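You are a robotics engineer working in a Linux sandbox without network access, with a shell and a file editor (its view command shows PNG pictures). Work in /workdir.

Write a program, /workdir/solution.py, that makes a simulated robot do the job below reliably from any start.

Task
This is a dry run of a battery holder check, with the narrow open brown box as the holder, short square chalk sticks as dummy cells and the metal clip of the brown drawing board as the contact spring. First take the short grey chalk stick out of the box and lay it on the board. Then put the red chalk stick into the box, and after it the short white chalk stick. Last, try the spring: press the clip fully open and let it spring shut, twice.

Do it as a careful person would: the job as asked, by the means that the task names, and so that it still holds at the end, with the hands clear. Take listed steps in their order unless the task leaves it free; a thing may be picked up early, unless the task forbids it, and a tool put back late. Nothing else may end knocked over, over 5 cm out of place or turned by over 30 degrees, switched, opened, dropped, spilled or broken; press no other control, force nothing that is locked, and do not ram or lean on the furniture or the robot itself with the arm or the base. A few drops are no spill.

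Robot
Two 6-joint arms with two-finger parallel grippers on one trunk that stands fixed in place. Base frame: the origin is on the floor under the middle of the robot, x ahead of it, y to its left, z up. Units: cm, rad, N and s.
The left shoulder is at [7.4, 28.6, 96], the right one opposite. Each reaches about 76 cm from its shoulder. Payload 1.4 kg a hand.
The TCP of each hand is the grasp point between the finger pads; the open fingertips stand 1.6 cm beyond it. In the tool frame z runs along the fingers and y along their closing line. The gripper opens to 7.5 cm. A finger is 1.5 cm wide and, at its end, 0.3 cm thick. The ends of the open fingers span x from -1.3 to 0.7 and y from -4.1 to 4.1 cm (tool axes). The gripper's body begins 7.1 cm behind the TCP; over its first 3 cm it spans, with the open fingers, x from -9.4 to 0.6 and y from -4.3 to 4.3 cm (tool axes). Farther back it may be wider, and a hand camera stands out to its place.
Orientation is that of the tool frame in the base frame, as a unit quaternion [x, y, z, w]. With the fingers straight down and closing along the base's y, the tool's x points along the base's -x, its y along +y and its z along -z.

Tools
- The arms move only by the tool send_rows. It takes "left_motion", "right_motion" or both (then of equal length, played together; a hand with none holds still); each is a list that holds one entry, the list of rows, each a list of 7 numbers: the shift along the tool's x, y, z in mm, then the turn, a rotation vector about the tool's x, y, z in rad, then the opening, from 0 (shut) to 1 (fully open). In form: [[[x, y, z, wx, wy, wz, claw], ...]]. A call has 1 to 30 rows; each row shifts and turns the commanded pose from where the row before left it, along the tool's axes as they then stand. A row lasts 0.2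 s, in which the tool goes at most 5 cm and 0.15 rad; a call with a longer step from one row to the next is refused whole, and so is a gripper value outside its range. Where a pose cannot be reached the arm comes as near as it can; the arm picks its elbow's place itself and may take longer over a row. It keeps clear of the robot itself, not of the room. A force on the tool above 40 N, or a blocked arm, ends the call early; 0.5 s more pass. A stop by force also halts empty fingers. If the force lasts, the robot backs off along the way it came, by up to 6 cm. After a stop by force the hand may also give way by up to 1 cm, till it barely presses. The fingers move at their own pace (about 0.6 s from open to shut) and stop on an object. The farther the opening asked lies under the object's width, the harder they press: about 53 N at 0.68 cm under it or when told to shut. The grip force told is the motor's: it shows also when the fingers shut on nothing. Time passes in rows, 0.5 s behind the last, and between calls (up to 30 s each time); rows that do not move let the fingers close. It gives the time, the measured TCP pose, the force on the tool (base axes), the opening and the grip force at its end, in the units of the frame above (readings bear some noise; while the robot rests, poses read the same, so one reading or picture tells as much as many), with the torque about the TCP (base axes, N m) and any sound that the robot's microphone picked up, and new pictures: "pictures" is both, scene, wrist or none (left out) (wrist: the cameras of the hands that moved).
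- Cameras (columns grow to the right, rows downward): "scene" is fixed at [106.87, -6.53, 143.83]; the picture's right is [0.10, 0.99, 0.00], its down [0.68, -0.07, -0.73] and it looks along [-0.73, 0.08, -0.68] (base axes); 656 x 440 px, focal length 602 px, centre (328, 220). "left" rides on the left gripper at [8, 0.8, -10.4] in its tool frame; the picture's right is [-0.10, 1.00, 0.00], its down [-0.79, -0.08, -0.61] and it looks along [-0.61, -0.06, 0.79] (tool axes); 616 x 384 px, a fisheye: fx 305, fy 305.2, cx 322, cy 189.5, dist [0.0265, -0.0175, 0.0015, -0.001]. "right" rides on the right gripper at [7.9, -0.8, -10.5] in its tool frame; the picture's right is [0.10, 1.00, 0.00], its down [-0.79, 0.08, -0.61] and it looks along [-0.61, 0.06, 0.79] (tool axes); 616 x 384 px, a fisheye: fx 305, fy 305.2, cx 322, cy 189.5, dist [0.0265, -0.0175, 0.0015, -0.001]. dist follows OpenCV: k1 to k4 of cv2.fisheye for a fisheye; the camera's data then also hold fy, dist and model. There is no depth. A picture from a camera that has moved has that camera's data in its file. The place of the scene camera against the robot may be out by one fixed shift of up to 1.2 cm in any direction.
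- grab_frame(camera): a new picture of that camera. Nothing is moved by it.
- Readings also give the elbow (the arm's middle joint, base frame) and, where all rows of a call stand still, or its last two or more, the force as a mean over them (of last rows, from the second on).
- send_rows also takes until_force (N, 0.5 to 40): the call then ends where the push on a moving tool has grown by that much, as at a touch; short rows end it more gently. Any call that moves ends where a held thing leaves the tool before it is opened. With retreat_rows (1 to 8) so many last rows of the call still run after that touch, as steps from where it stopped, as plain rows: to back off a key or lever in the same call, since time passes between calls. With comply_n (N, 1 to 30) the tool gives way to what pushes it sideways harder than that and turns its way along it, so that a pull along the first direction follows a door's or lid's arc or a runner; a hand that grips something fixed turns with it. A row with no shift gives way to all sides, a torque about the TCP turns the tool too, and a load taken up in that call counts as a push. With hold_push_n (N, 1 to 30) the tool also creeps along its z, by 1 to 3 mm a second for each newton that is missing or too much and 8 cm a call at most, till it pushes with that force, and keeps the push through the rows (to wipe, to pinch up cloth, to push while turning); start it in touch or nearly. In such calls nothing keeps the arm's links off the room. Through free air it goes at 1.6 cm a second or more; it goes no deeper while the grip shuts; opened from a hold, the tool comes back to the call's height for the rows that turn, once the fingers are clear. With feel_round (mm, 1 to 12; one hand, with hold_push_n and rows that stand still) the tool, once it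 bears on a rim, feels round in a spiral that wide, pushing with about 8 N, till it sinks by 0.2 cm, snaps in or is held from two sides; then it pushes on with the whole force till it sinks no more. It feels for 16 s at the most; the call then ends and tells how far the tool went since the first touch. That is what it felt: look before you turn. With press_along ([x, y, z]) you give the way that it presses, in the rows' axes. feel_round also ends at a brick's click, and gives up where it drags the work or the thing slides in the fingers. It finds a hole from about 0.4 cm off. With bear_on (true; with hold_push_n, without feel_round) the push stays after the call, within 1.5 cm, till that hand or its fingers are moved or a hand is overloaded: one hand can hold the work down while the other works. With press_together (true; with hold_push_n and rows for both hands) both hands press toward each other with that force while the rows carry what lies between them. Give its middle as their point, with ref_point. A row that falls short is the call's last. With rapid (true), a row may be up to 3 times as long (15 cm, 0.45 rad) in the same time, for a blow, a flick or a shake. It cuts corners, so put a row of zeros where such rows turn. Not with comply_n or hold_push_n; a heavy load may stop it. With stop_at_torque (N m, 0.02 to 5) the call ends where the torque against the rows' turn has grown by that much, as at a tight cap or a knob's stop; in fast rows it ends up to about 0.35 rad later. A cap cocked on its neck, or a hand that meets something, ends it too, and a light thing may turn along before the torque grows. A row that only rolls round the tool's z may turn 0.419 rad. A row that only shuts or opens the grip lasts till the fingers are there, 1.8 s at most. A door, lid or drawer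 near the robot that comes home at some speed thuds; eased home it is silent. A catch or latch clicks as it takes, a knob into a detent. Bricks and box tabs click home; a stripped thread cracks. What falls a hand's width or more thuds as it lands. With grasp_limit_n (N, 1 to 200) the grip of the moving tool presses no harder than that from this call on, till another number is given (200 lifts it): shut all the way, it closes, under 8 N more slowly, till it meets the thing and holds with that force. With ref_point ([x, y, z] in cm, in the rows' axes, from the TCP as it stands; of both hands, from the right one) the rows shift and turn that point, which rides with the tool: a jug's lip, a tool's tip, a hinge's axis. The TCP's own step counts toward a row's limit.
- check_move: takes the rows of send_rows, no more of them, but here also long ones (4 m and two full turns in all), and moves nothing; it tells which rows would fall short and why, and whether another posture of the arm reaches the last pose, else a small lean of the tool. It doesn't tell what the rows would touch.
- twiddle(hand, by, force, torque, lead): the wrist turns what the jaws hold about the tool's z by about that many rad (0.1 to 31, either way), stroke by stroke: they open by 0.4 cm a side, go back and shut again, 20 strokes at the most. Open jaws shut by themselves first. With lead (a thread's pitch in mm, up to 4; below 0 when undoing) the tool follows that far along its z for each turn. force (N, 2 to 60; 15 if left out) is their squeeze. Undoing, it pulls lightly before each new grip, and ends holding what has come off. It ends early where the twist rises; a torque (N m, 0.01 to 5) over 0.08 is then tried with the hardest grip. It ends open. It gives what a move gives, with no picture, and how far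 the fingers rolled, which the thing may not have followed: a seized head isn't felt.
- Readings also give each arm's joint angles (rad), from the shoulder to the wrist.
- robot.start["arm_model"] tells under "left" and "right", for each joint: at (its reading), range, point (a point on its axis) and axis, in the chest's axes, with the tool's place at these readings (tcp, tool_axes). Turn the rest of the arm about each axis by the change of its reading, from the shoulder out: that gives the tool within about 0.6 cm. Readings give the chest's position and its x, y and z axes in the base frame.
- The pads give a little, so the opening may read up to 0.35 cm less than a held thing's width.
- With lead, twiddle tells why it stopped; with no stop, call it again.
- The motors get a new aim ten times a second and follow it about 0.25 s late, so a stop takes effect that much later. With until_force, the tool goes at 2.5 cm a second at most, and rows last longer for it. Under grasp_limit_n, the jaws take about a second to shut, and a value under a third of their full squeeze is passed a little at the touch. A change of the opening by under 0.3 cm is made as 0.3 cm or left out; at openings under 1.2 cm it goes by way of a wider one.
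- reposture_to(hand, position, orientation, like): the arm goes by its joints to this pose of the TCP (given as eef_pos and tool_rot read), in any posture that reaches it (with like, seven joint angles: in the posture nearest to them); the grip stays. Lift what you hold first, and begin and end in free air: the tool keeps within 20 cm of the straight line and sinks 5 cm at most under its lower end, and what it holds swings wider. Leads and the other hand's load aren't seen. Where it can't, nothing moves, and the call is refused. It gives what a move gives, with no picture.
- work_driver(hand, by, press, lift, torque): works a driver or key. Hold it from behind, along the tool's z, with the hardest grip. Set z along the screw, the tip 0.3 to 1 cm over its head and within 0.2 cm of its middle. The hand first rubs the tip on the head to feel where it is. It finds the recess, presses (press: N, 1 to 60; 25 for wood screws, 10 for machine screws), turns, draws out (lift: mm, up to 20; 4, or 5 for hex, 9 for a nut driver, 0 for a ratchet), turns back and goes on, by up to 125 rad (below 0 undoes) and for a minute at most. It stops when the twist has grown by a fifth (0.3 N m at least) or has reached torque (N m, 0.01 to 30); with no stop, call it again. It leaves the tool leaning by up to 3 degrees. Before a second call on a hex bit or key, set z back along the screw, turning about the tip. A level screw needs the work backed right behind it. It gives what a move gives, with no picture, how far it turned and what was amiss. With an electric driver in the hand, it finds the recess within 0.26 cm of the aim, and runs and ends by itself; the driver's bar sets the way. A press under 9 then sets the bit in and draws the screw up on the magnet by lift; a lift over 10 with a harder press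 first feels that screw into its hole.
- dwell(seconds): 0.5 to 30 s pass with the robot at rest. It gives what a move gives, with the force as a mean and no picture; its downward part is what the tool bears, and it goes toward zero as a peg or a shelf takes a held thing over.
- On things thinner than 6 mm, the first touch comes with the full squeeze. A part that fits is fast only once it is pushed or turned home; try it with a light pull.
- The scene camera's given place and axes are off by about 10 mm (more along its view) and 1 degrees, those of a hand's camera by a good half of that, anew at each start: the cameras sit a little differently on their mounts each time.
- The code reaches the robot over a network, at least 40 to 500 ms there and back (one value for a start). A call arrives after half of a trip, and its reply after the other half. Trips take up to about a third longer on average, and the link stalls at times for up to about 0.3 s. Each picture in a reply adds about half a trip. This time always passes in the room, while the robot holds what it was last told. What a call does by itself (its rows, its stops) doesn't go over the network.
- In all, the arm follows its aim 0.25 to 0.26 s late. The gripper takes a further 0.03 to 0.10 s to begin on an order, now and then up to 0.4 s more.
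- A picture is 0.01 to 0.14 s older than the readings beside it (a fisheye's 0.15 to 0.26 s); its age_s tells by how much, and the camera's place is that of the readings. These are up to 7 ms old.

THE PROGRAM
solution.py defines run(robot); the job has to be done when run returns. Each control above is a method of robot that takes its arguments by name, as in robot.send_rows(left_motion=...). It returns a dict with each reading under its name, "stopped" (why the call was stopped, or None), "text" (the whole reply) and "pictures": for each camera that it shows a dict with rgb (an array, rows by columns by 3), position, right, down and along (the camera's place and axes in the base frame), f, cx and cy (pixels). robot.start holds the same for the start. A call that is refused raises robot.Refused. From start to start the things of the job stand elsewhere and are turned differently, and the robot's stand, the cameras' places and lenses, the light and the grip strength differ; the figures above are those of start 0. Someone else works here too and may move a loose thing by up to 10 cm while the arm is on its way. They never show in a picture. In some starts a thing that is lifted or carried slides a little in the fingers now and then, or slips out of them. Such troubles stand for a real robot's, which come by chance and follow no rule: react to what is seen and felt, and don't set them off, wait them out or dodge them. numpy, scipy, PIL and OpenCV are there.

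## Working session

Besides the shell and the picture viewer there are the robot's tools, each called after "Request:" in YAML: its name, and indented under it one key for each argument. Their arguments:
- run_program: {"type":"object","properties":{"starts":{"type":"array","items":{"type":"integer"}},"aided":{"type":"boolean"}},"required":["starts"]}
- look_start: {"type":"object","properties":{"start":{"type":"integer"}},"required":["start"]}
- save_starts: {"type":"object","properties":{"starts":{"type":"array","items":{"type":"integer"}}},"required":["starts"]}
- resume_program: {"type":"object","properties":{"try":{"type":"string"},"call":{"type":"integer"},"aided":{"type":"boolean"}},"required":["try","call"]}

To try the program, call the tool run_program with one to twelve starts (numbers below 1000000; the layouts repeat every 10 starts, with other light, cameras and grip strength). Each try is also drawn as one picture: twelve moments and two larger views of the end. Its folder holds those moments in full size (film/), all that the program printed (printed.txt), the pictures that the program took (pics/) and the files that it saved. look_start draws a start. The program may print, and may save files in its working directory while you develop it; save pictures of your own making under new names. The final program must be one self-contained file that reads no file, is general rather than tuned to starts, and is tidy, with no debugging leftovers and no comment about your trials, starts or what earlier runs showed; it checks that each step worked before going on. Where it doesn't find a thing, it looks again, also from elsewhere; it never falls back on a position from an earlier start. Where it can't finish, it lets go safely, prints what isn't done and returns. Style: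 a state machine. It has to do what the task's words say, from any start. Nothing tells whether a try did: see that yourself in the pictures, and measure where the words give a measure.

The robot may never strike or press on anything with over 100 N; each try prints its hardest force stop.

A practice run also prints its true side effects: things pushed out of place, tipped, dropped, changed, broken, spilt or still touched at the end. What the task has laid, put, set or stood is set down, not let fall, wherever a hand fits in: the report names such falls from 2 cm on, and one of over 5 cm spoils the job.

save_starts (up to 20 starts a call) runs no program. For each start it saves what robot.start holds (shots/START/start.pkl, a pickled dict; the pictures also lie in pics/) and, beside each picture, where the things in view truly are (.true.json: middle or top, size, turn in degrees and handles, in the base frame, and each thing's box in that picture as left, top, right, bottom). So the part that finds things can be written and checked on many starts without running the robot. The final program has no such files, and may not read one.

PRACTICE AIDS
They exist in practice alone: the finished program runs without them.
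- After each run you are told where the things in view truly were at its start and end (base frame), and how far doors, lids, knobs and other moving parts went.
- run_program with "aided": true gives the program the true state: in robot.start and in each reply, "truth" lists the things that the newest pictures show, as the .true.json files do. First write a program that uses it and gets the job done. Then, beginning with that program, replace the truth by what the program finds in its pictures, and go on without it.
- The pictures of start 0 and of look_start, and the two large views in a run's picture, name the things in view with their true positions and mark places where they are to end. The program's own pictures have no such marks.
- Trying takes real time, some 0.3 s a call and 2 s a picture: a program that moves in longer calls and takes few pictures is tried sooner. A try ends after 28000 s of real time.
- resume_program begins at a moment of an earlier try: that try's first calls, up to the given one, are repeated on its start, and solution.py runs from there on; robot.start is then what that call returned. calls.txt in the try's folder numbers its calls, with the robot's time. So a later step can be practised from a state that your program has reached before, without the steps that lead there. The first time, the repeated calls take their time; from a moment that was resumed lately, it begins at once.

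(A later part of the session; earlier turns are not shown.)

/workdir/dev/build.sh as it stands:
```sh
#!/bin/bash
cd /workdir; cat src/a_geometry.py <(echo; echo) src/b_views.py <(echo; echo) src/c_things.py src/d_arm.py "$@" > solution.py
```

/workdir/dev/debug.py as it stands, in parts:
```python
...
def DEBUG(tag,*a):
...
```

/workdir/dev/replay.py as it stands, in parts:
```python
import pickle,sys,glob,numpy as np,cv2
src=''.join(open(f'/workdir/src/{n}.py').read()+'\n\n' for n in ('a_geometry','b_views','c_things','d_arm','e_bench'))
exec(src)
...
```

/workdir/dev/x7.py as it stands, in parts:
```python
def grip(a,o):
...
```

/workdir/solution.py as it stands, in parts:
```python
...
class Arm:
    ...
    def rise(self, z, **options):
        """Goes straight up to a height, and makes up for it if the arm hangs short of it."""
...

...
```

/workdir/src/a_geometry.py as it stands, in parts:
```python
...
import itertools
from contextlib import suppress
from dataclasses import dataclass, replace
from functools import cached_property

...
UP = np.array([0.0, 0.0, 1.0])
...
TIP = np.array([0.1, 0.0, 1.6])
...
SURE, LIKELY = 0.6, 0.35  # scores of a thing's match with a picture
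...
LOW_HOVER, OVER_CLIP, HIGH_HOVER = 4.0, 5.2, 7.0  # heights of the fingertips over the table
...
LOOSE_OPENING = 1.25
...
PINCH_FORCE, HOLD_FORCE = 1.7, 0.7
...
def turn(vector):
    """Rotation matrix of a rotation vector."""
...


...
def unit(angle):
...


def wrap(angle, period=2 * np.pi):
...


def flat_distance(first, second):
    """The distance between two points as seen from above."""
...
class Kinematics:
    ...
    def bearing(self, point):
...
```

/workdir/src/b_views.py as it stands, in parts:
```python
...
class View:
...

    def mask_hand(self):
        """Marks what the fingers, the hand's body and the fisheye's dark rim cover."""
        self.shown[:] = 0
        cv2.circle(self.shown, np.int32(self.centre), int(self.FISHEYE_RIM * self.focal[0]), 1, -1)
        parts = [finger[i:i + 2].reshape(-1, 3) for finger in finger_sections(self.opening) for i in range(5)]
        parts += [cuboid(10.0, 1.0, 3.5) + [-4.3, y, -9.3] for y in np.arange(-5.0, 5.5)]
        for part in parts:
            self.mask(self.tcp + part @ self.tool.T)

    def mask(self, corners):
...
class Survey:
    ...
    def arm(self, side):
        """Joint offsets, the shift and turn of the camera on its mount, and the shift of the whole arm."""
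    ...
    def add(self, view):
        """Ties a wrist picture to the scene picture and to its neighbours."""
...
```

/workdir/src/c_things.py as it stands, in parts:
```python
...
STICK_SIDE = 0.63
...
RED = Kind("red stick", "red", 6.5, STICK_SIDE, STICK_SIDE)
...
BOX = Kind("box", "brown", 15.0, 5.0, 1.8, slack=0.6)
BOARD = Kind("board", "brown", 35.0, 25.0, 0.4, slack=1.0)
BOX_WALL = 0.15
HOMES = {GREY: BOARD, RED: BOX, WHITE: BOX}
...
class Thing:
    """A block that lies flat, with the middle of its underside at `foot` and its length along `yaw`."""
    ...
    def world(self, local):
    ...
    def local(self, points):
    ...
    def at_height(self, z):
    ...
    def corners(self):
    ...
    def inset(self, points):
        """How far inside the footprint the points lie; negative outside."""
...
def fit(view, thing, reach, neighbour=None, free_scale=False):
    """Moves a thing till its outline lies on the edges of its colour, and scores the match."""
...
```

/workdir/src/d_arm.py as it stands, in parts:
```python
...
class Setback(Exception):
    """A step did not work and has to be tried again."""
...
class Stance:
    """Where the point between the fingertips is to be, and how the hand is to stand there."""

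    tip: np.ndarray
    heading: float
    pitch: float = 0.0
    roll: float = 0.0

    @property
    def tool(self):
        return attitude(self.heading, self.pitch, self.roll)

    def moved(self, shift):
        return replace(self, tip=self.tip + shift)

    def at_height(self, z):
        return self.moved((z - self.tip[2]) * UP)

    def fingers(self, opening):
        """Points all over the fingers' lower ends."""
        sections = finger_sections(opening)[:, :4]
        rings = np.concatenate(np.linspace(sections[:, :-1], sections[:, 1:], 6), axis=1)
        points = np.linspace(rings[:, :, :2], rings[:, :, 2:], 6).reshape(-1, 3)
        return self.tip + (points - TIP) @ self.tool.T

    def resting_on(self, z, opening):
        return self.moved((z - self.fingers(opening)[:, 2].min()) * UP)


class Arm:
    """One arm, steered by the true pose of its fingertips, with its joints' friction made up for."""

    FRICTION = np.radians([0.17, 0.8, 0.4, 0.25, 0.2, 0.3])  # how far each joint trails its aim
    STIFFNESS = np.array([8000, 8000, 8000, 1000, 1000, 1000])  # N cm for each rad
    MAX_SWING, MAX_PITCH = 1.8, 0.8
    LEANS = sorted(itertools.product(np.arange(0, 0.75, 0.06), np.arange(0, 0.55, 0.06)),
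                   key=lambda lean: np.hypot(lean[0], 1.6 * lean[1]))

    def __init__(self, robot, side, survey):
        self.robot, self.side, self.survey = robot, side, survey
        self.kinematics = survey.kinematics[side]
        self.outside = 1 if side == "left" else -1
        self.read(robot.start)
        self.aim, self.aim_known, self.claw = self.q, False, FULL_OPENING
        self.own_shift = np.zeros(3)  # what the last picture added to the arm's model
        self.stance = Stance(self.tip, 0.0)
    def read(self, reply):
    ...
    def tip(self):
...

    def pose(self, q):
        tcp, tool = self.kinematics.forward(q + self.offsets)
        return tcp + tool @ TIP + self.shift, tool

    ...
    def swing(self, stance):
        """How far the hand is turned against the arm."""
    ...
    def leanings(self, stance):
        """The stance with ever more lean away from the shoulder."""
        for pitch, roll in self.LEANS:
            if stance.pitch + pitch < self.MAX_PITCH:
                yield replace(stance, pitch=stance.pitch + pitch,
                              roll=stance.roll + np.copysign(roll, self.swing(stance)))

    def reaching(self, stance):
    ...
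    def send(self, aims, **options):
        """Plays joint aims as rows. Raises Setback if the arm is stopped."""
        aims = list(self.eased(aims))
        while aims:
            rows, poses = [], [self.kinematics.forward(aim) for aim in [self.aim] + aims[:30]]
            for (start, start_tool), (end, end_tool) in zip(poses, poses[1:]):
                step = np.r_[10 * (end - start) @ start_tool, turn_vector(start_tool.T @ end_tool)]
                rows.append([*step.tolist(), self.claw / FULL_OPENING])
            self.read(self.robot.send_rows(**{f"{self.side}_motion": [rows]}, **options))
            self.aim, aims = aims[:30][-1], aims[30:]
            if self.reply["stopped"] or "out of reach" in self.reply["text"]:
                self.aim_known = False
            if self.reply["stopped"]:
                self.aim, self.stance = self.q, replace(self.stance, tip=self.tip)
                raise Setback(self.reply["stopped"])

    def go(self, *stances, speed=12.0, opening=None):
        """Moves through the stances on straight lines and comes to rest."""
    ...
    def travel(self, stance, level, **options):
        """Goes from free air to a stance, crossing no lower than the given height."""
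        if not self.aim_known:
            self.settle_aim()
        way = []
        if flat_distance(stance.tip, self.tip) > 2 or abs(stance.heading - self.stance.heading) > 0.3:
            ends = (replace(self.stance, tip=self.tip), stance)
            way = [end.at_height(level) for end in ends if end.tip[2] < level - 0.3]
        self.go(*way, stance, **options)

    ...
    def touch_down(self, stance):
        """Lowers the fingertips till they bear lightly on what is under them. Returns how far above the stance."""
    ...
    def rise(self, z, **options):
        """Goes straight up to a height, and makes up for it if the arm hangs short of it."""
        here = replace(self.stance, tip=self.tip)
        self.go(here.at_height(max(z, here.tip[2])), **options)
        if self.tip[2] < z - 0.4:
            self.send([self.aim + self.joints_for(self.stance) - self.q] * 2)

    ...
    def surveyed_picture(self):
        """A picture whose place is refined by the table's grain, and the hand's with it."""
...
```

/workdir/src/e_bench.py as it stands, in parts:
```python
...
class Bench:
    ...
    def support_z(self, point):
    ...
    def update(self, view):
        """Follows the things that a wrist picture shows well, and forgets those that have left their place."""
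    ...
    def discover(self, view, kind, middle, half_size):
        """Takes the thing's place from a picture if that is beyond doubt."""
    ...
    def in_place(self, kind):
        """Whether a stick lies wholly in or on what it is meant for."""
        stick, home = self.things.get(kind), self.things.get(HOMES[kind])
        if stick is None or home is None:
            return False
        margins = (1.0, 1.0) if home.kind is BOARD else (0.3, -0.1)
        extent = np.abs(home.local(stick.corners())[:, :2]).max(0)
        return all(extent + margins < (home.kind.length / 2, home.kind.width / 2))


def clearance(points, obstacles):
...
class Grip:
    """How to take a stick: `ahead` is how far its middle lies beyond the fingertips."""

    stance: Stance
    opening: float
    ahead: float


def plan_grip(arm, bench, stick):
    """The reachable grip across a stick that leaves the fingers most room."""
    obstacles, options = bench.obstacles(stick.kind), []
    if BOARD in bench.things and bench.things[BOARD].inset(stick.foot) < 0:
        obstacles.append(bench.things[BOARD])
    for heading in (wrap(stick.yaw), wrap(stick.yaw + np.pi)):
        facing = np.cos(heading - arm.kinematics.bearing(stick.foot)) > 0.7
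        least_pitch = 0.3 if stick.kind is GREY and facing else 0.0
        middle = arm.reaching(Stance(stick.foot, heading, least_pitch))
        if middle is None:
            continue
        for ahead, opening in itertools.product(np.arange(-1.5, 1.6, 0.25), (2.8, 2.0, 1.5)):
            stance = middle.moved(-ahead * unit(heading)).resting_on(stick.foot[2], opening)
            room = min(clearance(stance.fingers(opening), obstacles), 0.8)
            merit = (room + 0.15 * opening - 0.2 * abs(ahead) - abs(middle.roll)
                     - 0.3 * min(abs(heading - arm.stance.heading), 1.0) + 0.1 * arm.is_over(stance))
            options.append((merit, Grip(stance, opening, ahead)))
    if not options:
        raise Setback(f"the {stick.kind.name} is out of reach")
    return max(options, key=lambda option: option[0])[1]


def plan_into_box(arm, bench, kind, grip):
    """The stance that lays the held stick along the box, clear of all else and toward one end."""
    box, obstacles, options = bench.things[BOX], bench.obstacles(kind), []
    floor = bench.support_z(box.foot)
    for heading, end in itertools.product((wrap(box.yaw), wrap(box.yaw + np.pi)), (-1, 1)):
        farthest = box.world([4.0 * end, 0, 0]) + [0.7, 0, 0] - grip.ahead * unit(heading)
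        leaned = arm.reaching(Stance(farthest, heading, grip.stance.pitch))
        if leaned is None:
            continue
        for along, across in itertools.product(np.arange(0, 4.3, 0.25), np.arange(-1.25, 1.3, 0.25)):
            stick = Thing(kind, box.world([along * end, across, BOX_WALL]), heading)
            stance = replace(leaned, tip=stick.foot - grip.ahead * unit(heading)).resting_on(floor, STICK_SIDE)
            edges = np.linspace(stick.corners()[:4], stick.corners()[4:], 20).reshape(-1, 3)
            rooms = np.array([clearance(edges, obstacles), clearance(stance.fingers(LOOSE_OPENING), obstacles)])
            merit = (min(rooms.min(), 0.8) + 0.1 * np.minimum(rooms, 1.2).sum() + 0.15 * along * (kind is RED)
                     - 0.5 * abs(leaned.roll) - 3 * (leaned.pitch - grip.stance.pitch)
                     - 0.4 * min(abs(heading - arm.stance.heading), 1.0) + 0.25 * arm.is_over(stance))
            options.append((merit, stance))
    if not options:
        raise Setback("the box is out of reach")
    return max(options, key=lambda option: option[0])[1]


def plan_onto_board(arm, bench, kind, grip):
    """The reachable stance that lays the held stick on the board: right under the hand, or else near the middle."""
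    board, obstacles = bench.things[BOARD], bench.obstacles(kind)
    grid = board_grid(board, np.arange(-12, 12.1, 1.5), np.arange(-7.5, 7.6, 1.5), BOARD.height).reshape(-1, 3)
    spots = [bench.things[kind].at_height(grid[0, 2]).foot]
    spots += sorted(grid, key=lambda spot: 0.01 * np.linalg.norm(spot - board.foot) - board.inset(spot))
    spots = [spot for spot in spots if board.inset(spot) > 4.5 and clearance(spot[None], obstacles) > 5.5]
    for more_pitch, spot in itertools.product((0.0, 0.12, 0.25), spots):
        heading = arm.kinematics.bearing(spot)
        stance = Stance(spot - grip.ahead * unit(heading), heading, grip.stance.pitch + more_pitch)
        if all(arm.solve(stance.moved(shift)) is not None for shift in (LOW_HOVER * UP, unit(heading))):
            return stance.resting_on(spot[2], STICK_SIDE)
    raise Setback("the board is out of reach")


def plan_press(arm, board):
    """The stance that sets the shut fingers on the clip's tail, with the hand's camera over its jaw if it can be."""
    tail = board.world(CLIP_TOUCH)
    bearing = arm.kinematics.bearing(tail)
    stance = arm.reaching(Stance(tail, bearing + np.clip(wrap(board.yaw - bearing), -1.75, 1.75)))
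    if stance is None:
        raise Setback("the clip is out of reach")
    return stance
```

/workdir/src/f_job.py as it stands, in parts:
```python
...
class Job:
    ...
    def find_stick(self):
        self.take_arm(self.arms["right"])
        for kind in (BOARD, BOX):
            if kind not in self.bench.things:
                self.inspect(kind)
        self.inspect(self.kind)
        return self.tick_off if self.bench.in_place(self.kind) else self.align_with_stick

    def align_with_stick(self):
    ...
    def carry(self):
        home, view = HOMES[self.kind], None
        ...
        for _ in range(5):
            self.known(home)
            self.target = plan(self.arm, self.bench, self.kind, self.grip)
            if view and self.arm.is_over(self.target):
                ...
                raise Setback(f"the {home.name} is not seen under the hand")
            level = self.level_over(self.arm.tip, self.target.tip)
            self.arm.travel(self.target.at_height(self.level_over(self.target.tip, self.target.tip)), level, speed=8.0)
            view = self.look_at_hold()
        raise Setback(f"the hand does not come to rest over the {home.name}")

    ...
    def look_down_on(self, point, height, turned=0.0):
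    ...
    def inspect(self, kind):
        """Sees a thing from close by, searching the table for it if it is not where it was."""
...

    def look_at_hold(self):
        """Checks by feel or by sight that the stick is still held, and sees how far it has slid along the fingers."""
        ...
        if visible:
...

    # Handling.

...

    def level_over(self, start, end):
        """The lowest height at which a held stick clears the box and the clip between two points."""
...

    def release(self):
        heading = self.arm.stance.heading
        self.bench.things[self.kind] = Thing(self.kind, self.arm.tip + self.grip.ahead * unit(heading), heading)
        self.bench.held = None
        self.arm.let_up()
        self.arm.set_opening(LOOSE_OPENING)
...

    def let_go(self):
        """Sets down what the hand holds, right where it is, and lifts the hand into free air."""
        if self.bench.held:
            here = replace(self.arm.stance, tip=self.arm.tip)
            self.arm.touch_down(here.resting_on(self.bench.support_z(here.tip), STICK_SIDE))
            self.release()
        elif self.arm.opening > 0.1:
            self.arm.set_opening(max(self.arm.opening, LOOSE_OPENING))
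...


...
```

```bash
cd /workdir && python - <<'E'
def sub(path, old, new):
    s=open(path).read(); assert s.count(old)==1,(path,old,s.count(old)); open(path,'w').write(s.replace(old,new))
a,b,d,e,f=['src/%s.py'%n for n in ('a_geometry','b_views','d_arm','e_bench','f_job')]
sub(a,"from contextlib import suppress\n","from contextlib import suppress\nfrom copy import copy\n")
sub(b,'''    def mask_hand(self):''','''    def with_hand_at(self, tool):
        """The same picture and mask, as if the fingertips stood at the origin with these tool axes."""
        view, rotation = copy(self), tool @ self.tool.T
        view.place, view.axes = rotation @ (self.place - self.tcp - self.tool @ TIP), rotation @ self.axes
        return view

    def mask_hand(self):''')
sub(d,'''    LEANS = sorted(itertools.product(np.arange(0, 0.75, 0.06), np.arange(0, 0.55, 0.06)),
                   key=lambda lean: np.hypot(lean[0], 1.6 * lean[1]))
''','''    LEANS = list(itertools.product(np.arange(0, 0.75, 0.06), np.arange(0, 0.55, 0.06)))  # pitch, roll
''')
sub(d,'''        for pitch, roll in self.LEANS:
            if stance.pitch + pitch < self.MAX_PITCH:
                yield replace(stance, pitch=stance.pitch + pitch,
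                              roll=stance.roll + np.copysign(roll, self.swing(stance)))
''','''        leans = np.add(self.LEANS, (stance.pitch, abs(stance.roll)))
        for pitch, roll in sorted(leans, key=lambda lean: np.hypot(lean[0], 1.6 * lean[1])):
            if pitch < self.MAX_PITCH:
                yield replace(stance, pitch=pitch, roll=np.copysign(roll, stance.roll or self.swing(stance)))
''')
sub(d,'''    def pose(self, q):''','''    @property
    def here(self):
        return replace(self.stance, tip=self.tip)

    def pose(self, q):''')
sub(d,"self.aim, self.stance = self.q, replace(self.stance, tip=self.tip)","self.aim, self.stance = self.q, self.here")
sub(d,'''            ends = (replace(self.stance, tip=self.tip), stance)
            way = [end.at_height(level) for end in ends if end.tip[2] < level - 0.3]
''','''            way = [end.at_height(level) for end in (self.here, stance) if end.tip[2] < level - 0.3]
''')
sub(d,'''        here = replace(self.stance, tip=self.tip)
        self.go(here.at_height(max(z, here.tip[2])), **options)
''','''        self.go(self.here.at_height(max(z, self.tip[2])), **options)
''')
sub(e,'''        margins = (1.0, 1.0) if home.kind is BOARD else (0.3, -0.1)
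        extent = np.abs(home.local(stick.corners())[:, :2]).max(0)
        return all(extent + margins < (home.kind.length / 2, home.kind.width / 2))
''','''        return home.inset(stick.corners()).min() > (1.0 if home.kind is BOARD else -0.1)

    def at_end_wall(self, kind):
        along = self.things[HOMES[kind]].local(self.things[kind].corners())[:, 0]
        return HOMES[kind] is BOX and np.abs(along).max() > BOX.length / 2 - 0.3
''')
sub(e,'''    """How to take a stick: `ahead` is how far its middle lies beyond the fingertips."""

    stance: Stance
    opening: float
    ahead: float
''','''    """How to take a stick. Its middle then lies `ahead` of the fingertips, and its underside `below` them."""

    kind: Kind
    stance: Stance
    opening: float
    ahead: float
    below: float

    def stick_at(self, stance):
        return Thing(self.kind, stance.tip + self.ahead * unit(stance.heading) - self.below * UP, stance.heading)

    def rooms(self, stance, obstacles):
        """The room that the held stick and the loosened fingers have at a stance."""
        edges = np.linspace(*np.split(self.stick_at(stance).corners(), 2), 20).reshape(-1, 3)
        return np.array([clearance(edges, obstacles), clearance(stance.fingers(LOOSE_OPENING), obstacles)])
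''')
sub(e,"Grip(stance, opening, ahead)))","Grip(stick.kind, stance, opening, ahead, stance.tip[2] - stick.foot[2])))")
sub(e,'''def plan_into_box(arm, bench, kind, grip):''','''def plan_into_box(arm, bench, grip):''')
sub(e,"bench.things[BOX], bench.obstacles(kind), []","bench.things[BOX], bench.obstacles(grip.kind), []")
sub(e,'''            stick = Thing(kind, box.world([along * end, across, BOX_WALL]), heading)
            stance = replace(leaned, tip=stick.foot - grip.ahead * unit(heading)).resting_on(floor, STICK_SIDE)
            edges = np.linspace(stick.corners()[:4], stick.corners()[4:], 20).reshape(-1, 3)
            rooms = np.array([clearance(edges, obstacles), clearance(stance.fingers(LOOSE_OPENING), obstacles)])
            merit = (min(rooms.min(), 0.8) + 0.1 * np.minimum(rooms, 1.2).sum() + 0.15 * along * (kind is RED)
''','''            tip = box.world([along * end, across, 0]) - grip.ahead * unit(heading)
            stance = replace(leaned, tip=tip).resting_on(floor, STICK_SIDE)
            rooms = grip.rooms(stance, obstacles)
            merit = (min(rooms.min(), 0.8) + 0.1 * np.minimum(rooms, 1.2).sum() + 0.15 * along * (grip.kind is RED)
''')
sub(e,"def plan_onto_board(arm, bench, kind, grip):","def plan_onto_board(arm, bench, grip):")
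sub(e,"board, obstacles = bench.things[BOARD], bench.obstacles(kind)","board, obstacles = bench.things[BOARD], bench.obstacles(grip.kind)")
sub(e,"spots = [bench.things[kind].at_height(grid[0, 2]).foot]","spots = [grip.stick_at(arm.here).at_height(grid[0, 2]).foot]")
sub(e,'''def plan_press(arm, board):''','''def plan_put_down(arm, bench, grip):
    """The stance that lays the held stick where it was taken or, if it is tight there, nearer to the shoulder."""
    back, obstacles = -unit(arm.kinematics.bearing(grip.stance.tip)), bench.obstacles(grip.kind)
    stances = [grip.stance.moved(distance * back) for distance in np.arange(0.0, 12.0, 1.5)]
    stance = max(stances, key=lambda stance: min(*grip.rooms(stance, obstacles), 0.6))
    return stance.resting_on(bench.support_z(stance.tip), STICK_SIDE)


def plan_press(arm, board):''')
sub(f,'''        self.inspect(self.kind)
        return self.tick_off if self.bench.in_place(self.kind) else self.align_with_stick
''','''        return self.tick_off if self.lies_in_place() else self.align_with_stick
''')
sub(f,'''        self.inspect(self.kind)
        if not self.bench.in_place(self.kind):
''','''        if not self.lies_in_place():
''')
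sub(f,'''            self.target = plan(self.arm, self.bench, self.kind, self.grip)''','''            self.target = plan(self.arm, self.bench, self.grip)''')
sub(f,'''            level = self.level_over(self.arm.tip, self.target.tip)
            self.arm.travel(self.target.at_height(self.level_over(self.target.tip, self.target.tip)), level, speed=8.0)
            view = self.look_at_hold()
''','''            self.carry_over(self.target)
            view = self.look_at_hold()
''')
i=open(f).read()
j,k=i.index("    def look_at_hold(self):"),i.index("    # Handling.")
open(f,'w').write(i[:j]+'''    def lies_in_place(self):
        """Looks at the stick: at an end wall from two sides, since one that leans on the wall seems to turn."""
        self.inspect(self.kind)
        if not self.bench.in_place(self.kind) or not self.bench.at_end_wall(self.kind):
            return self.bench.in_place(self.kind)
        stick, yaws = self.bench.things[self.kind], []
        for turned in (0.0, 1.0):
            self.look_down_on(stick.foot, HIGH_HOVER, turned)
            if self.kind in self.bench.confirmed:
                yaws.append(self.bench.things[self.kind].yaw)
        return len(yaws) == 2 and abs(wrap(yaws[1] - yaws[0], np.pi)) < 0.12

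    def look_at_hold(self):
        """Checks by feel or by sight that the stick is still held, and sees how far it has slid along the fingers."""
        view, as_taken = self.arm.surveyed_picture(), Stance(np.zeros(3), 0.0, self.grip.stance.pitch)
        from_hand, expected = view.with_hand_at(as_taken.tool), self.grip.stick_at(as_taken)
        stick = fit(from_hand, expected, 1.2)
        visible = stick.score > SURE and stick.seen > 0.15
        DEBUG("hold", stick, expected.local(stick.foot), self.grip.ahead, self.arm.squeeze)
        self.bench.things[self.kind] = self.grip.stick_at(self.arm.here)
        if self.arm.squeeze < HOLD_FORCE and not (visible and flat_distance(stick.foot, expected.foot) < 0.7):
            self.bench.held = None
            raise Setback(f"the {self.kind.name} has slipped out of the fingers")
        if visible:
            self.grip = replace(self.grip, ahead=stick.foot[0])
        from_hand.mask(replace(stick if visible else expected, scale=1.3).corners())
        self.bench.update(view)
        DEBUG("look", view, self)
        return view

'''+i[k:])
sub(f,'''    def release(self):
        heading = self.arm.stance.heading
        self.bench.things[self.kind] = Thing(self.kind, self.arm.tip + self.grip.ahead * unit(heading), heading)
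        self.bench.held = None
''','''    def carry_over(self, stance):
        hover = stance.at_height(self.level_over(stance.tip, stance.tip))
        self.arm.travel(hover, self.level_over(self.arm.tip, stance.tip), speed=8.0)

    def release(self):
        self.bench.things[self.kind], self.bench.held = self.grip.stick_at(self.arm.here), None
''')
sub(f,'''        """Sets down what the hand holds, right where it is, and lifts the hand into free air."""
        if self.bench.held:
            here = replace(self.arm.stance, tip=self.arm.tip)
            self.arm.touch_down(here.resting_on(self.bench.support_z(here.tip), STICK_SIDE))
            self.release()
''','''        """Sets down what the hand holds, and lifts the hand into free air."""
        if self.bench.held:
            stance = plan_put_down(self.arm, self.bench, self.grip)
            self.carry_over(stance)
            self.arm.touch_down(stance)
            self.release()
''')
E
sed -n '/def recover/,/def finish/p;/def find_stick/,/def grasp/p' src/f_job.py
```

```text
    def recover(self):
        """Takes the job up again where it stands: with the stick if it is still held, else with a free hand."""
        if self.bench.held and HOMES[self.kind] in self.bench.things and self.setbacks % 3:
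            self.arm.rise(self.level_over(self.arm.tip, self.arm.tip), speed=4.0)
            with suppress(Setback):
                self.look_at_hold()
                return self.carry
        self.let_go()
        return self.choose_step if self.survey.knows("right") else self.begin

    def finish(self):
    def find_stick(self):
        self.take_arm(self.arms["right"])
        for kind in (BOARD, BOX):
            if kind not in self.bench.things:
                self.inspect(kind)
        return self.tick_off if self.lies_in_place() else self.align_with_stick

    def align_with_stick(self):
        self.known(HOMES[self.kind])
        self.grip = plan_grip(self.arm, self.bench, self.known(self.kind))
        for _ in range(4):
            hover = self.grip.stance.moved(LOW_HOVER * UP)
            hover = hover.at_height(max(hover.tip[2], self.level_over(hover.tip, hover.tip)))
            self.arm.travel(hover, self.survey.table_z + HIGH_HOVER, speed=8.0, opening=self.grip.opening)
            self.look()
            self.grip = plan_grip(self.arm, self.bench, self.seen(self.kind))
            if self.arm.is_over(self.grip.stance):
                return self.grasp
        raise Setback(f"the hand does not come to rest over the {self.kind.name}")

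    def grasp(self):
```

```bash
cd /workdir && python - <<'E'
def sub(path, old, new):
    s=open(path).read(); assert s.count(old)==1,(path,old,s.count(old)); open(path,'w').write(s.replace(old,new))
f='src/f_job.py'
sub(f,'''            self.look_down_on(stick.foot, HIGH_HOVER, turned)
            if self.kind in self.bench.confirmed:
''','''            if self.bench.discover(self.look_down_on(stick.foot, HIGH_HOVER, turned), self.kind, stick.foot, 3):
''')
sub(f,'''        if self.bench.held and HOMES[self.kind] in self.bench.things and self.setbacks % 3:
            self.arm.rise(self.level_over(self.arm.tip, self.arm.tip), speed=4.0)
            with suppress(Setback):
                self.look_at_hold()
                return self.carry
''','''        if self.bench.held:
            self.lift_clear()
            with suppress(Setback):
                self.look_at_hold()
                if HOMES[self.kind] in self.bench.things and self.setbacks % 3:
                    return self.carry
''')
sub(f,'''        self.arm.rise(self.level_over(self.arm.tip, self.arm.tip), speed=4.0)
        self.look_at_hold()
''','''        self.lift_clear()
        self.look_at_hold()
''')
sub(f,'''    def carry_over(self, stance):''','''    def lift_clear(self):
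        self.arm.rise(self.level_over(self.arm.tip, self.arm.tip), speed=4.0)

    def carry_over(self, stance):''')
sub(f,'''            self.carry_over(stance)
''','''            self.lift_clear()
            self.carry_over(stance)
''')
E
dev/build.sh src/e_bench.py src/f_job.py dev/debug.py && python -c "import solution" && awk 'length>120{print FILENAME": "FNR": "length}' src/*.py; python -m pyflakes solution.py 2>&1 | head
```

```text
python3.13: No module named pyflakes
```

Request:
run_program:
  starts: [143,200,201,202,203,204,205,206,207,208,209,213]

```text
start 143: the program ran to its end; ended at 222 s after 125 calls; force stops 0; side effects: none; picture: runs/043_start143/film.png
truly, at the start (base frame, cm): grey pastel stick middle [63.0, -14.0, 76.5], turned 0.0 degrees; drawing board top [52.4, 11.7, 76.4], turned -3.0 degrees; sanguine pastel stick middle [54.0, -11.9, 76.3], turned -170.0 degrees; willow box top [63.0, -14.0, 76.1], turned -90.0 degrees; white pastel stick middle [47.8, -10.0, 76.3], turned 104.0 degrees; drawing board clip middle [53.0, 27.1, 77.4], turned to -0.0 degrees (shut 0.0, open 32.0); drawing board middle [52.4, 12.9, 76.9], turned -3.0 degrees; willow charcoal box middle [63.0, -14.0, 76.9], turned -90.0 degrees
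truly, at the end (base frame, cm): grey pastel stick middle [51.8, 6.5, 76.7], turned 39.0 degrees; drawing board top [52.4, 11.7, 76.4], turned -3.0 degrees; sanguine pastel stick middle [63.3, -17.0, 76.5], turned -90.0 degrees; willow box top [62.5, -13.9, 76.1], turned -90.0 degrees; white pastel stick middle [63.3, -10.0, 76.5], turned 92.0 degrees; drawing board clip middle [53.0, 27.1, 77.4], turned to -0.0 degrees (shut 0.0, open 32.0); drawing board middle [52.4, 12.9, 76.9], turned -3.0 degrees
truly, parts that move: drawing board clip turns from 0 (shut) to 32 (open) degrees: -0 at the start, -0 to 32 on the way, -0 at the end
The job is done.

start 200: the program ran to its end; ended at 218 s after 129 calls; force stops 0; side effects: none; picture: runs/043_start200/film.png
truly, at the start (base frame, cm): grey pastel stick middle [63.0, -19.0, 76.5], turned 0.0 degrees; drawing board top [49.8, 16.4, 76.4], turned -176.0 degrees; sanguine pastel stick middle [43.8, -15.2, 76.3], turned -47.0 degrees; willow box top [63.0, -19.0, 76.1], turned -90.0 degrees; white pastel stick middle [52.5, -20.3, 76.3], turned 3.0 degrees; drawing board clip middle [50.9, 1.0, 77.4], turned to -0.0 degrees (shut 0.0, open 32.0); drawing board middle [49.9, 15.2, 76.9], turned -176.0 degrees; willow charcoal box middle [63.0, -19.0, 76.9], turned -90.0 degrees
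truly, at the end (base frame, cm): grey pastel stick middle [47.0, 10.8, 76.7], turned 45.0 degrees; drawing board top [49.8, 16.4, 76.4], turned -176.0 degrees; sanguine pastel stick middle [63.3, -22.5, 76.5], turned -90.0 degrees; willow box top [62.9, -19.1, 76.1], turned -90.0 degrees; white pastel stick middle [63.1, -15.4, 76.5], turned 91.0 degrees; drawing board clip middle [50.9, 1.0, 77.4], turned to -0.0 degrees (shut 0.0, open 32.0); drawing board middle [49.9, 15.2, 76.9], turned -176.0 degrees
truly, parts that move: drawing board clip turns from 0 (shut) to 32 (open) degrees: -0 at the start, -0 to 32 on the way, -0 at the end
The job is done.

start 201: the program ran to its end; ended at 212 s after 126 calls; force stops 0; side effects: none; picture: runs/043_start201/film.png
truly, at the start (base frame, cm): grey pastel stick middle [58.0, -14.0, 76.5], turned 0.0 degrees; drawing board top [44.5, 14.1, 76.4], turned -178.0 degrees; sanguine pastel stick middle [40.9, -14.7, 76.3], turned 22.0 degrees; willow box top [58.0, -14.0, 76.1], turned -90.0 degrees; white pastel stick middle [51.6, -15.3, 76.3], turned 142.0 degrees; drawing board clip middle [45.1, -1.3, 77.4], turned to -0.0 degrees (shut 0.0, open 32.0); drawing board middle [44.5, 12.9, 76.9], turned -178.0 degrees; sandpaper block middle [67.0, -52.0, 76.4], turned -70.0 degrees; willow charcoal box middle [58.0, -14.0, 76.9], turned -90.0 degrees; sponge middle [65.5, -76.0, 77.6]
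truly, at the end (base frame, cm): grey pastel stick middle [45.4, 7.0, 76.7], turned 42.0 degrees; drawing board top [44.5, 14.1, 76.4], turned -178.0 degrees; sanguine pastel stick middle [58.2, -17.2, 76.5], turned -91.0 degrees; willow box top [57.8, -14.0, 76.1], turned -90.0 degrees; white pastel stick middle [58.5, -10.3, 76.5], turned -90.0 degrees; drawing board clip middle [45.1, -1.3, 77.4], turned to -0.0 degrees (shut 0.0, open 32.0); drawing board middle [44.5, 12.9, 76.9], turned -178.0 degrees
truly, parts that move: drawing board clip turns from 0 (shut) to 32 (open) degrees: -0 at the start, -0 to 32 on the way, -0 at the end
The job is done.

start 202: the program ran to its end; ended at 224 s after 127 calls; force stops 0; side effects: none; picture: runs/043_start202/film.png
truly, at the start (base frame, cm): grey pastel stick middle [58.0, -9.0, 76.5], turned 0.0 degrees; drawing board top [48.0, 21.2, 76.4], turned -180.0 degrees; sanguine pastel stick middle [47.9, -2.2, 76.3], turned 161.0 degrees; willow box top [58.0, -9.0, 76.1], turned -90.0 degrees; white pastel stick middle [50.6, -7.9, 76.3], turned -41.0 degrees; drawing board clip middle [48.0, 5.8, 77.4], turned to -0.0 degrees (shut 0.0, open 32.0); drawing board middle [48.0, 20.0, 76.9], turned -180.0 degrees; sandpaper block middle [67.0, -47.0, 76.4], turned -70.0 degrees; sponge middle [65.5, -71.0, 77.6]; willow charcoal box middle [58.0, -9.0, 76.9], turned -90.0 degrees
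truly, at the end (base frame, cm): grey pastel stick middle [43.7, 14.1, 76.7], turned 50.0 degrees; drawing board top [48.0, 21.2, 76.4], turned -180.0 degrees; sanguine pastel stick middle [58.4, -12.0, 76.5], turned -90.0 degrees; willow box top [58.0, -8.9, 76.1], turned -90.0 degrees; white pastel stick middle [58.7, -5.0, 76.5], turned 92.0 degrees; drawing board clip middle [48.0, 5.8, 77.4], turned to -0.0 degrees (shut 0.0, open 32.0); drawing board middle [48.0, 20.0, 76.9], turned -180.0 degrees
truly, parts that move: drawing board clip turns from 0 (shut) to 32 (open) degrees: -0 at the start, -0 to 32 on the way, -0 at the end
The job is done.

start 203: the program ran to its end; ended at 206 s after 125 calls; force stops 0; side effects: none; picture: runs/043_start203/film.png
truly, at the start (base frame, cm): grey pastel stick middle [63.0, -14.0, 76.5], turned 0.0 degrees; drawing board top [52.4, 11.7, 76.4], turned -3.0 degrees; sanguine pastel stick middle [54.0, -11.9, 76.3], turned -170.0 degrees; willow box top [63.0, -14.0, 76.1], turned -90.0 degrees; white pastel stick middle [47.8, -10.0, 76.3], turned 104.0 degrees; drawing board clip middle [53.0, 27.1, 77.4], turned to -0.0 degrees (shut 0.0, open 32.0); drawing board middle [52.4, 12.9, 76.9], turned -3.0 degrees; willow charcoal box middle [63.0, -14.0, 76.9], turned -90.0 degrees
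truly, at the end (base frame, cm): grey pastel stick middle [51.7, 6.5, 76.7], turned 38.0 degrees; drawing board top [52.4, 11.7, 76.4], turned -3.0 degrees; sanguine pastel stick middle [63.5, -17.5, 76.5], turned -90.0 degrees; willow box top [63.0, -14.3, 76.1], turned -90.0 degrees; white pastel stick middle [63.8, -10.5, 76.5], turned 92.0 degrees; drawing board clip middle [53.0, 27.1, 77.4], turned to -0.0 degrees (shut 0.0, open 32.0); drawing board middle [52.4, 12.9, 76.9], turned -3.0 degrees
truly, parts that move: drawing board clip turns from 0 (shut) to 32 (open) degrees: -0 at the start, -0 to 32 on the way, -0 at the end
The job is done.

start 204: the program ran to its end; ended at 264 s after 137 calls; force stops 0; side effects: none; picture: runs/043_start204/film.png
truly, at the start (base frame, cm): grey pastel stick middle [53.0, -14.0, 76.5], turned 0.0 degrees; drawing board top [41.0, 16.1, 76.4], turned 1.0 degrees; sanguine pastel stick middle [32.2, -5.7, 76.3], turned 90.0 degrees; willow box top [53.0, -14.0, 76.1], turned -90.0 degrees; white pastel stick middle [37.7, -9.3, 76.3], turned 65.0 degrees; drawing board clip middle [40.7, 31.5, 77.4], turned to -0.0 degrees (shut 0.0, open 32.0); drawing board middle [41.0, 17.3, 76.9], turned 1.0 degrees; sandpaper block middle [62.0, -52.0, 76.4], turned -70.0 degrees; sponge middle [60.5, -76.0, 77.6]; vinyl eraser middle [71.0, -43.0, 76.6], turned 15.0 degrees; finished leaf study middle [71.5, 24.5, 76.0], its own corners [[56.1, 34.2, 76.0], [57.2, 13.2, 76.0], [86.9, 14.8, 76.2], [85.8, 35.7, 76.0]], 100% lying open; soft charcoal pencil middle [66.7, -27.5, 76.3], turned -170.0 degrees; willow charcoal box middle [53.0, -14.0, 76.9], turned -90.0 degrees; thin paper stump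 middle [73.0, -64.5, 76.4], turned 5.0 degrees; small blending brush middle [74.0, -60.0, 76.4], turned -13.0 degrees
truly, at the end (base frame, cm): grey pastel stick middle [40.7, 10.8, 76.7], turned 49.0 degrees; drawing board top [41.0, 16.1, 76.4], turned 1.0 degrees; sanguine pastel stick middle [52.6, -17.2, 76.5], turned 90.0 degrees; willow box top [52.6, -14.1, 76.1], turned -90.0 degrees; white pastel stick middle [52.6, -10.3, 76.5], turned 91.0 degrees; drawing board clip middle [40.7, 31.5, 77.4], turned to -0.0 degrees (shut 0.0, open 32.0); drawing board middle [41.0, 17.3, 76.9], turned 1.0 degrees; willow charcoal box middle [52.6, -14.1, 76.9], turned -90.0 degrees
truly, parts that move: drawing board clip turns from 0 (shut) to 32 (open) degrees: -0 at the start, -0 to 32 on the way, -0 at the end
The job is done.

start 205: the program ran to its end; ended at 254 s after 141 calls; force stops 0; side effects: none; picture: runs/043_start205/film.png
truly, at the start (base frame, cm): grey pastel stick middle [58.0, -14.0, 76.5], turned 0.0 degrees; drawing board top [48.0, 16.2, 76.4], turned 180.0 degrees; sanguine pastel stick middle [49.8, -7.1, 76.3], turned -2.0 degrees; willow box top [58.0, -14.0, 76.1], turned -90.0 degrees; white pastel stick middle [38.7, -13.0, 76.3], turned 147.0 degrees; drawing board clip middle [48.0, 0.8, 77.4], turned to -0.0 degrees (shut 0.0, open 32.0); drawing board middle [48.0, 15.0, 76.9], turned 180.0 degrees; sandpaper block middle [67.0, -52.0, 76.4], turned -70.0 degrees; sponge middle [65.5, -76.0, 77.6]
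truly, at the end (base frame, cm): grey pastel stick middle [42.1, 9.1, 76.7], turned 47.0 degrees; drawing board top [48.0, 16.2, 76.4], turned 180.0 degrees; sanguine pastel stick middle [58.3, -10.9, 76.5], turned 90.0 degrees; willow box top [57.7, -14.0, 76.1], turned -90.0 degrees; white pastel stick middle [58.1, -17.7, 76.5], turned -88.0 degrees; drawing board clip middle [48.0, 0.8, 77.4], turned to -0.0 degrees (shut 0.0, open 32.0); drawing board middle [48.0, 15.0, 76.9], turned 180.0 degrees
truly, parts that move: drawing board clip turns from 0 (shut) to 32 (open) degrees: -0 at the start, -0 to 32 on the way, -0 at the end
The job is done.

start 206: the program ran to its end; ended at 234 s after 135 calls; force stops 0; side effects: none; picture: runs/043_start206/film.png
truly, at the start (base frame, cm): grey pastel stick middle [53.0, -14.0, 76.5], turned 0.0 degrees; drawing board top [39.0, 18.2, 76.4], turned 4.0 degrees; sanguine pastel stick middle [33.3, -16.6, 76.3], turned 52.0 degrees; willow box top [53.0, -14.0, 76.1], turned -90.0 degrees; white pastel stick middle [44.3, -15.2, 76.3], turned 95.0 degrees; drawing board clip middle [38.0, 33.6, 77.4], turned to -0.0 degrees (shut 0.0, open 32.0); drawing board middle [38.9, 19.4, 76.9], turned 4.0 degrees; willow charcoal box middle [53.0, -14.0, 76.9], turned -90.0 degrees; finished leaf study middle [71.5, 24.5, 76.0], its own corners [[56.1, 34.2, 76.0], [57.2, 13.2, 76.0], [86.9, 14.8, 76.2], [85.8, 35.7, 76.0]], 100% lying open; sandpaper block middle [62.0, -52.0, 76.4], turned -70.0 degrees
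truly, at the end (base frame, cm): grey pastel stick middle [39.1, 13.0, 76.7], turned 53.0 degrees; drawing board top [39.0, 18.2, 76.4], turned 4.0 degrees; sanguine pastel stick middle [52.8, -17.2, 76.5], turned 90.0 degrees; willow box top [52.8, -14.0, 76.1], turned -90.0 degrees; white pastel stick middle [52.7, -10.3, 76.5], turned 90.0 degrees; drawing board clip middle [38.0, 33.6, 77.4], turned to -0.0 degrees (shut 0.0, open 32.0); drawing board middle [38.9, 19.4, 76.9], turned 4.0 degrees; willow charcoal box middle [52.8, -14.0, 76.9], turned -90.0 degrees
truly, parts that move: drawing board clip turns from 0 (shut) to 32 (open) degrees: -0 at the start, -0 to 32 on the way, -0 at the end
The job is done.

start 207: the program ran to its end; ended at 266 s after 141 calls; force stops 0; side effects: none; picture: runs/043_start207/film.png
truly, at the start (base frame, cm): grey pastel stick middle [58.0, -14.0, 76.5], turned 0.0 degrees; drawing board top [48.0, 16.2, 76.4], turned 180.0 degrees; sanguine pastel stick middle [46.7, -21.0, 76.3], turned 177.0 degrees; willow box top [58.0, -14.0, 76.1], turned -90.0 degrees; white pastel stick middle [38.5, -16.1, 76.3], turned 31.0 degrees; drawing board clip middle [48.0, 0.8, 77.4], turned to -0.0 degrees (shut 0.0, open 32.0); willow charcoal box middle [58.0, -14.0, 76.9], turned -90.0 degrees; drawing board middle [48.0, 15.0, 76.9], turned 180.0 degrees; soft charcoal pencil middle [71.7, -27.5, 76.3], turned -170.0 degrees
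truly, at the end (base frame, cm): grey pastel stick middle [44.8, 8.8, 76.7], turned 44.0 degrees; drawing board top [48.0, 16.2, 76.4], turned 180.0 degrees; sanguine pastel stick middle [57.8, -17.3, 76.5], turned 90.0 degrees; willow box top [57.6, -13.9, 76.1], turned -90.0 degrees; white pastel stick middle [58.3, -10.1, 76.5], turned 92.0 degrees; drawing board clip middle [48.0, 0.8, 77.4], turned to -0.0 degrees (shut 0.0, open 32.0); drawing board middle [48.0, 15.0, 76.9], turned 180.0 degrees
truly, parts that move: drawing board clip turns from 0 (shut) to 32 (open) degrees: -0 at the start, -0 to 32 on the way, -0 at the end; compass leg turns from 0 (shut) to 45 (open) degrees: 0 at the start, 0 to 0 on the way, 0 at the end
The job is done.

start 208: the program ran to its end; ended at 222 s after 132 calls; force stops 0; side effects: none; picture: runs/043_start208/film.png
truly, at the start (base frame, cm): grey pastel stick middle [58.0, -9.0, 76.5], turned 0.0 degrees; drawing board top [44.2, 22.5, 76.4], turned 172.0 degrees; sanguine pastel stick middle [49.0, -15.0, 76.3], turned 88.0 degrees; willow box top [58.0, -9.0, 76.1], turned -90.0 degrees; white pastel stick middle [34.7, -12.4, 76.3], turned -114.0 degrees; drawing board clip middle [42.1, 7.2, 77.4], turned to -0.0 degrees (shut 0.0, open 32.0); drawing board middle [44.0, 21.3, 76.9], turned 172.0 degrees; willow charcoal box middle [58.0, -9.0, 76.9], turned -90.0 degrees; soft charcoal pencil middle [71.7, -22.5, 76.3], turned -170.0 degrees
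truly, at the end (base frame, cm): grey pastel stick middle [39.0, 15.4, 76.7], turned 54.0 degrees; drawing board top [44.2, 22.5, 76.4], turned 172.0 degrees; sanguine pastel stick middle [58.1, -12.4, 76.5], turned 91.0 degrees; willow box top [57.7, -9.1, 76.1], turned -90.0 degrees; white pastel stick middle [58.2, -5.8, 76.5], turned -87.0 degrees; drawing board clip middle [42.1, 7.2, 77.4], turned to -0.0 degrees (shut 0.0, open 32.0); drawing board middle [44.0, 21.3, 76.9], turned 172.0 degrees
truly, parts that move: drawing board clip turns from 0 (shut) to 32 (open) degrees: -0 at the start, -0 to 32 on the way, -0 at the end
The job is done.

start 209: the program ran to its end; ended at 208 s after 127 calls; force stops 0; side effects: none; picture: runs/043_start209/film.png
truly, at the start (base frame, cm): grey pastel stick middle [58.0, -14.0, 76.5], turned 0.0 degrees; drawing board top [45.1, 14.7, 76.4], turned 13.0 degrees; sanguine pastel stick middle [43.7, -7.6, 76.3], turned -172.0 degrees; willow box top [58.0, -14.0, 76.1], turned -90.0 degrees; white pastel stick middle [41.5, -13.1, 76.3], turned 53.0 degrees; drawing board clip middle [41.6, 29.8, 77.4], turned to -0.0 degrees (shut 0.0, open 32.0); drawing board middle [44.8, 15.9, 76.9], turned 13.0 degrees; willow charcoal box middle [58.0, -14.0, 76.9], turned -90.0 degrees; finished leaf study middle [76.5, 24.5, 76.0], its own corners [[61.1, 34.2, 76.0], [62.2, 13.2, 76.0], [91.9, 14.8, 76.2], [90.8, 35.8, 76.0]], 100% lying open
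truly, at the end (base frame, cm): grey pastel stick middle [44.5, 7.8, 76.7], turned 45.0 degrees; drawing board top [45.1, 14.7, 76.4], turned 13.0 degrees; sanguine pastel stick middle [57.8, -17.2, 76.5], turned -90.0 degrees; willow box top [57.5, -14.1, 76.1], turned -90.0 degrees; white pastel stick middle [57.7, -10.6, 76.5], turned 91.0 degrees; drawing board clip middle [41.6, 29.8, 77.4], turned to -0.0 degrees (shut 0.0, open 32.0); drawing board middle [44.8, 15.9, 76.9], turned 13.0 degrees
truly, parts that move: drawing board clip turns from 0 (shut) to 32 (open) degrees: -0 at the start, -0 to 32 on the way, -0 at the end
The job is done.

start 213: the program ran to its end; ended at 221 s after 129 calls; force stops 0; side effects: none; picture: runs/043_start213/film.png
truly, at the start (base frame, cm): grey pastel stick middle [63.0, -14.0, 76.5], turned 0.0 degrees; drawing board top [52.4, 11.7, 76.4], turned -3.0 degrees; sanguine pastel stick middle [54.0, -11.9, 76.3], turned -170.0 degrees; willow box top [63.0, -14.0, 76.1], turned -90.0 degrees; white pastel stick middle [47.8, -10.0, 76.3], turned 104.0 degrees; drawing board clip middle [53.0, 27.1, 77.4], turned to -0.0 degrees (shut 0.0, open 32.0); drawing board middle [52.4, 12.9, 76.9], turned -3.0 degrees; willow charcoal box middle [63.0, -14.0, 76.9], turned -90.0 degrees
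truly, at the end (base frame, cm): grey pastel stick middle [51.0, 7.5, 76.7], turned 40.0 degrees; drawing board top [52.3, 11.7, 76.4], turned -3.0 degrees; sanguine pastel stick middle [63.5, -17.4, 76.5], turned -89.0 degrees; willow box top [62.9, -14.1, 76.1], turned -90.0 degrees; white pastel stick middle [63.4, -10.8, 76.5], turned 92.0 degrees; drawing board clip middle [53.0, 27.1, 77.4], turned to -0.0 degrees (shut 0.0, open 32.0); drawing board middle [52.4, 12.9, 76.9], turned -3.0 degrees
truly, parts that move: drawing board clip turns from 0 (shut) to 32 (open) degrees: -0 at the start, -0 to 32 on the way, -0 at the end
The job is done.
```

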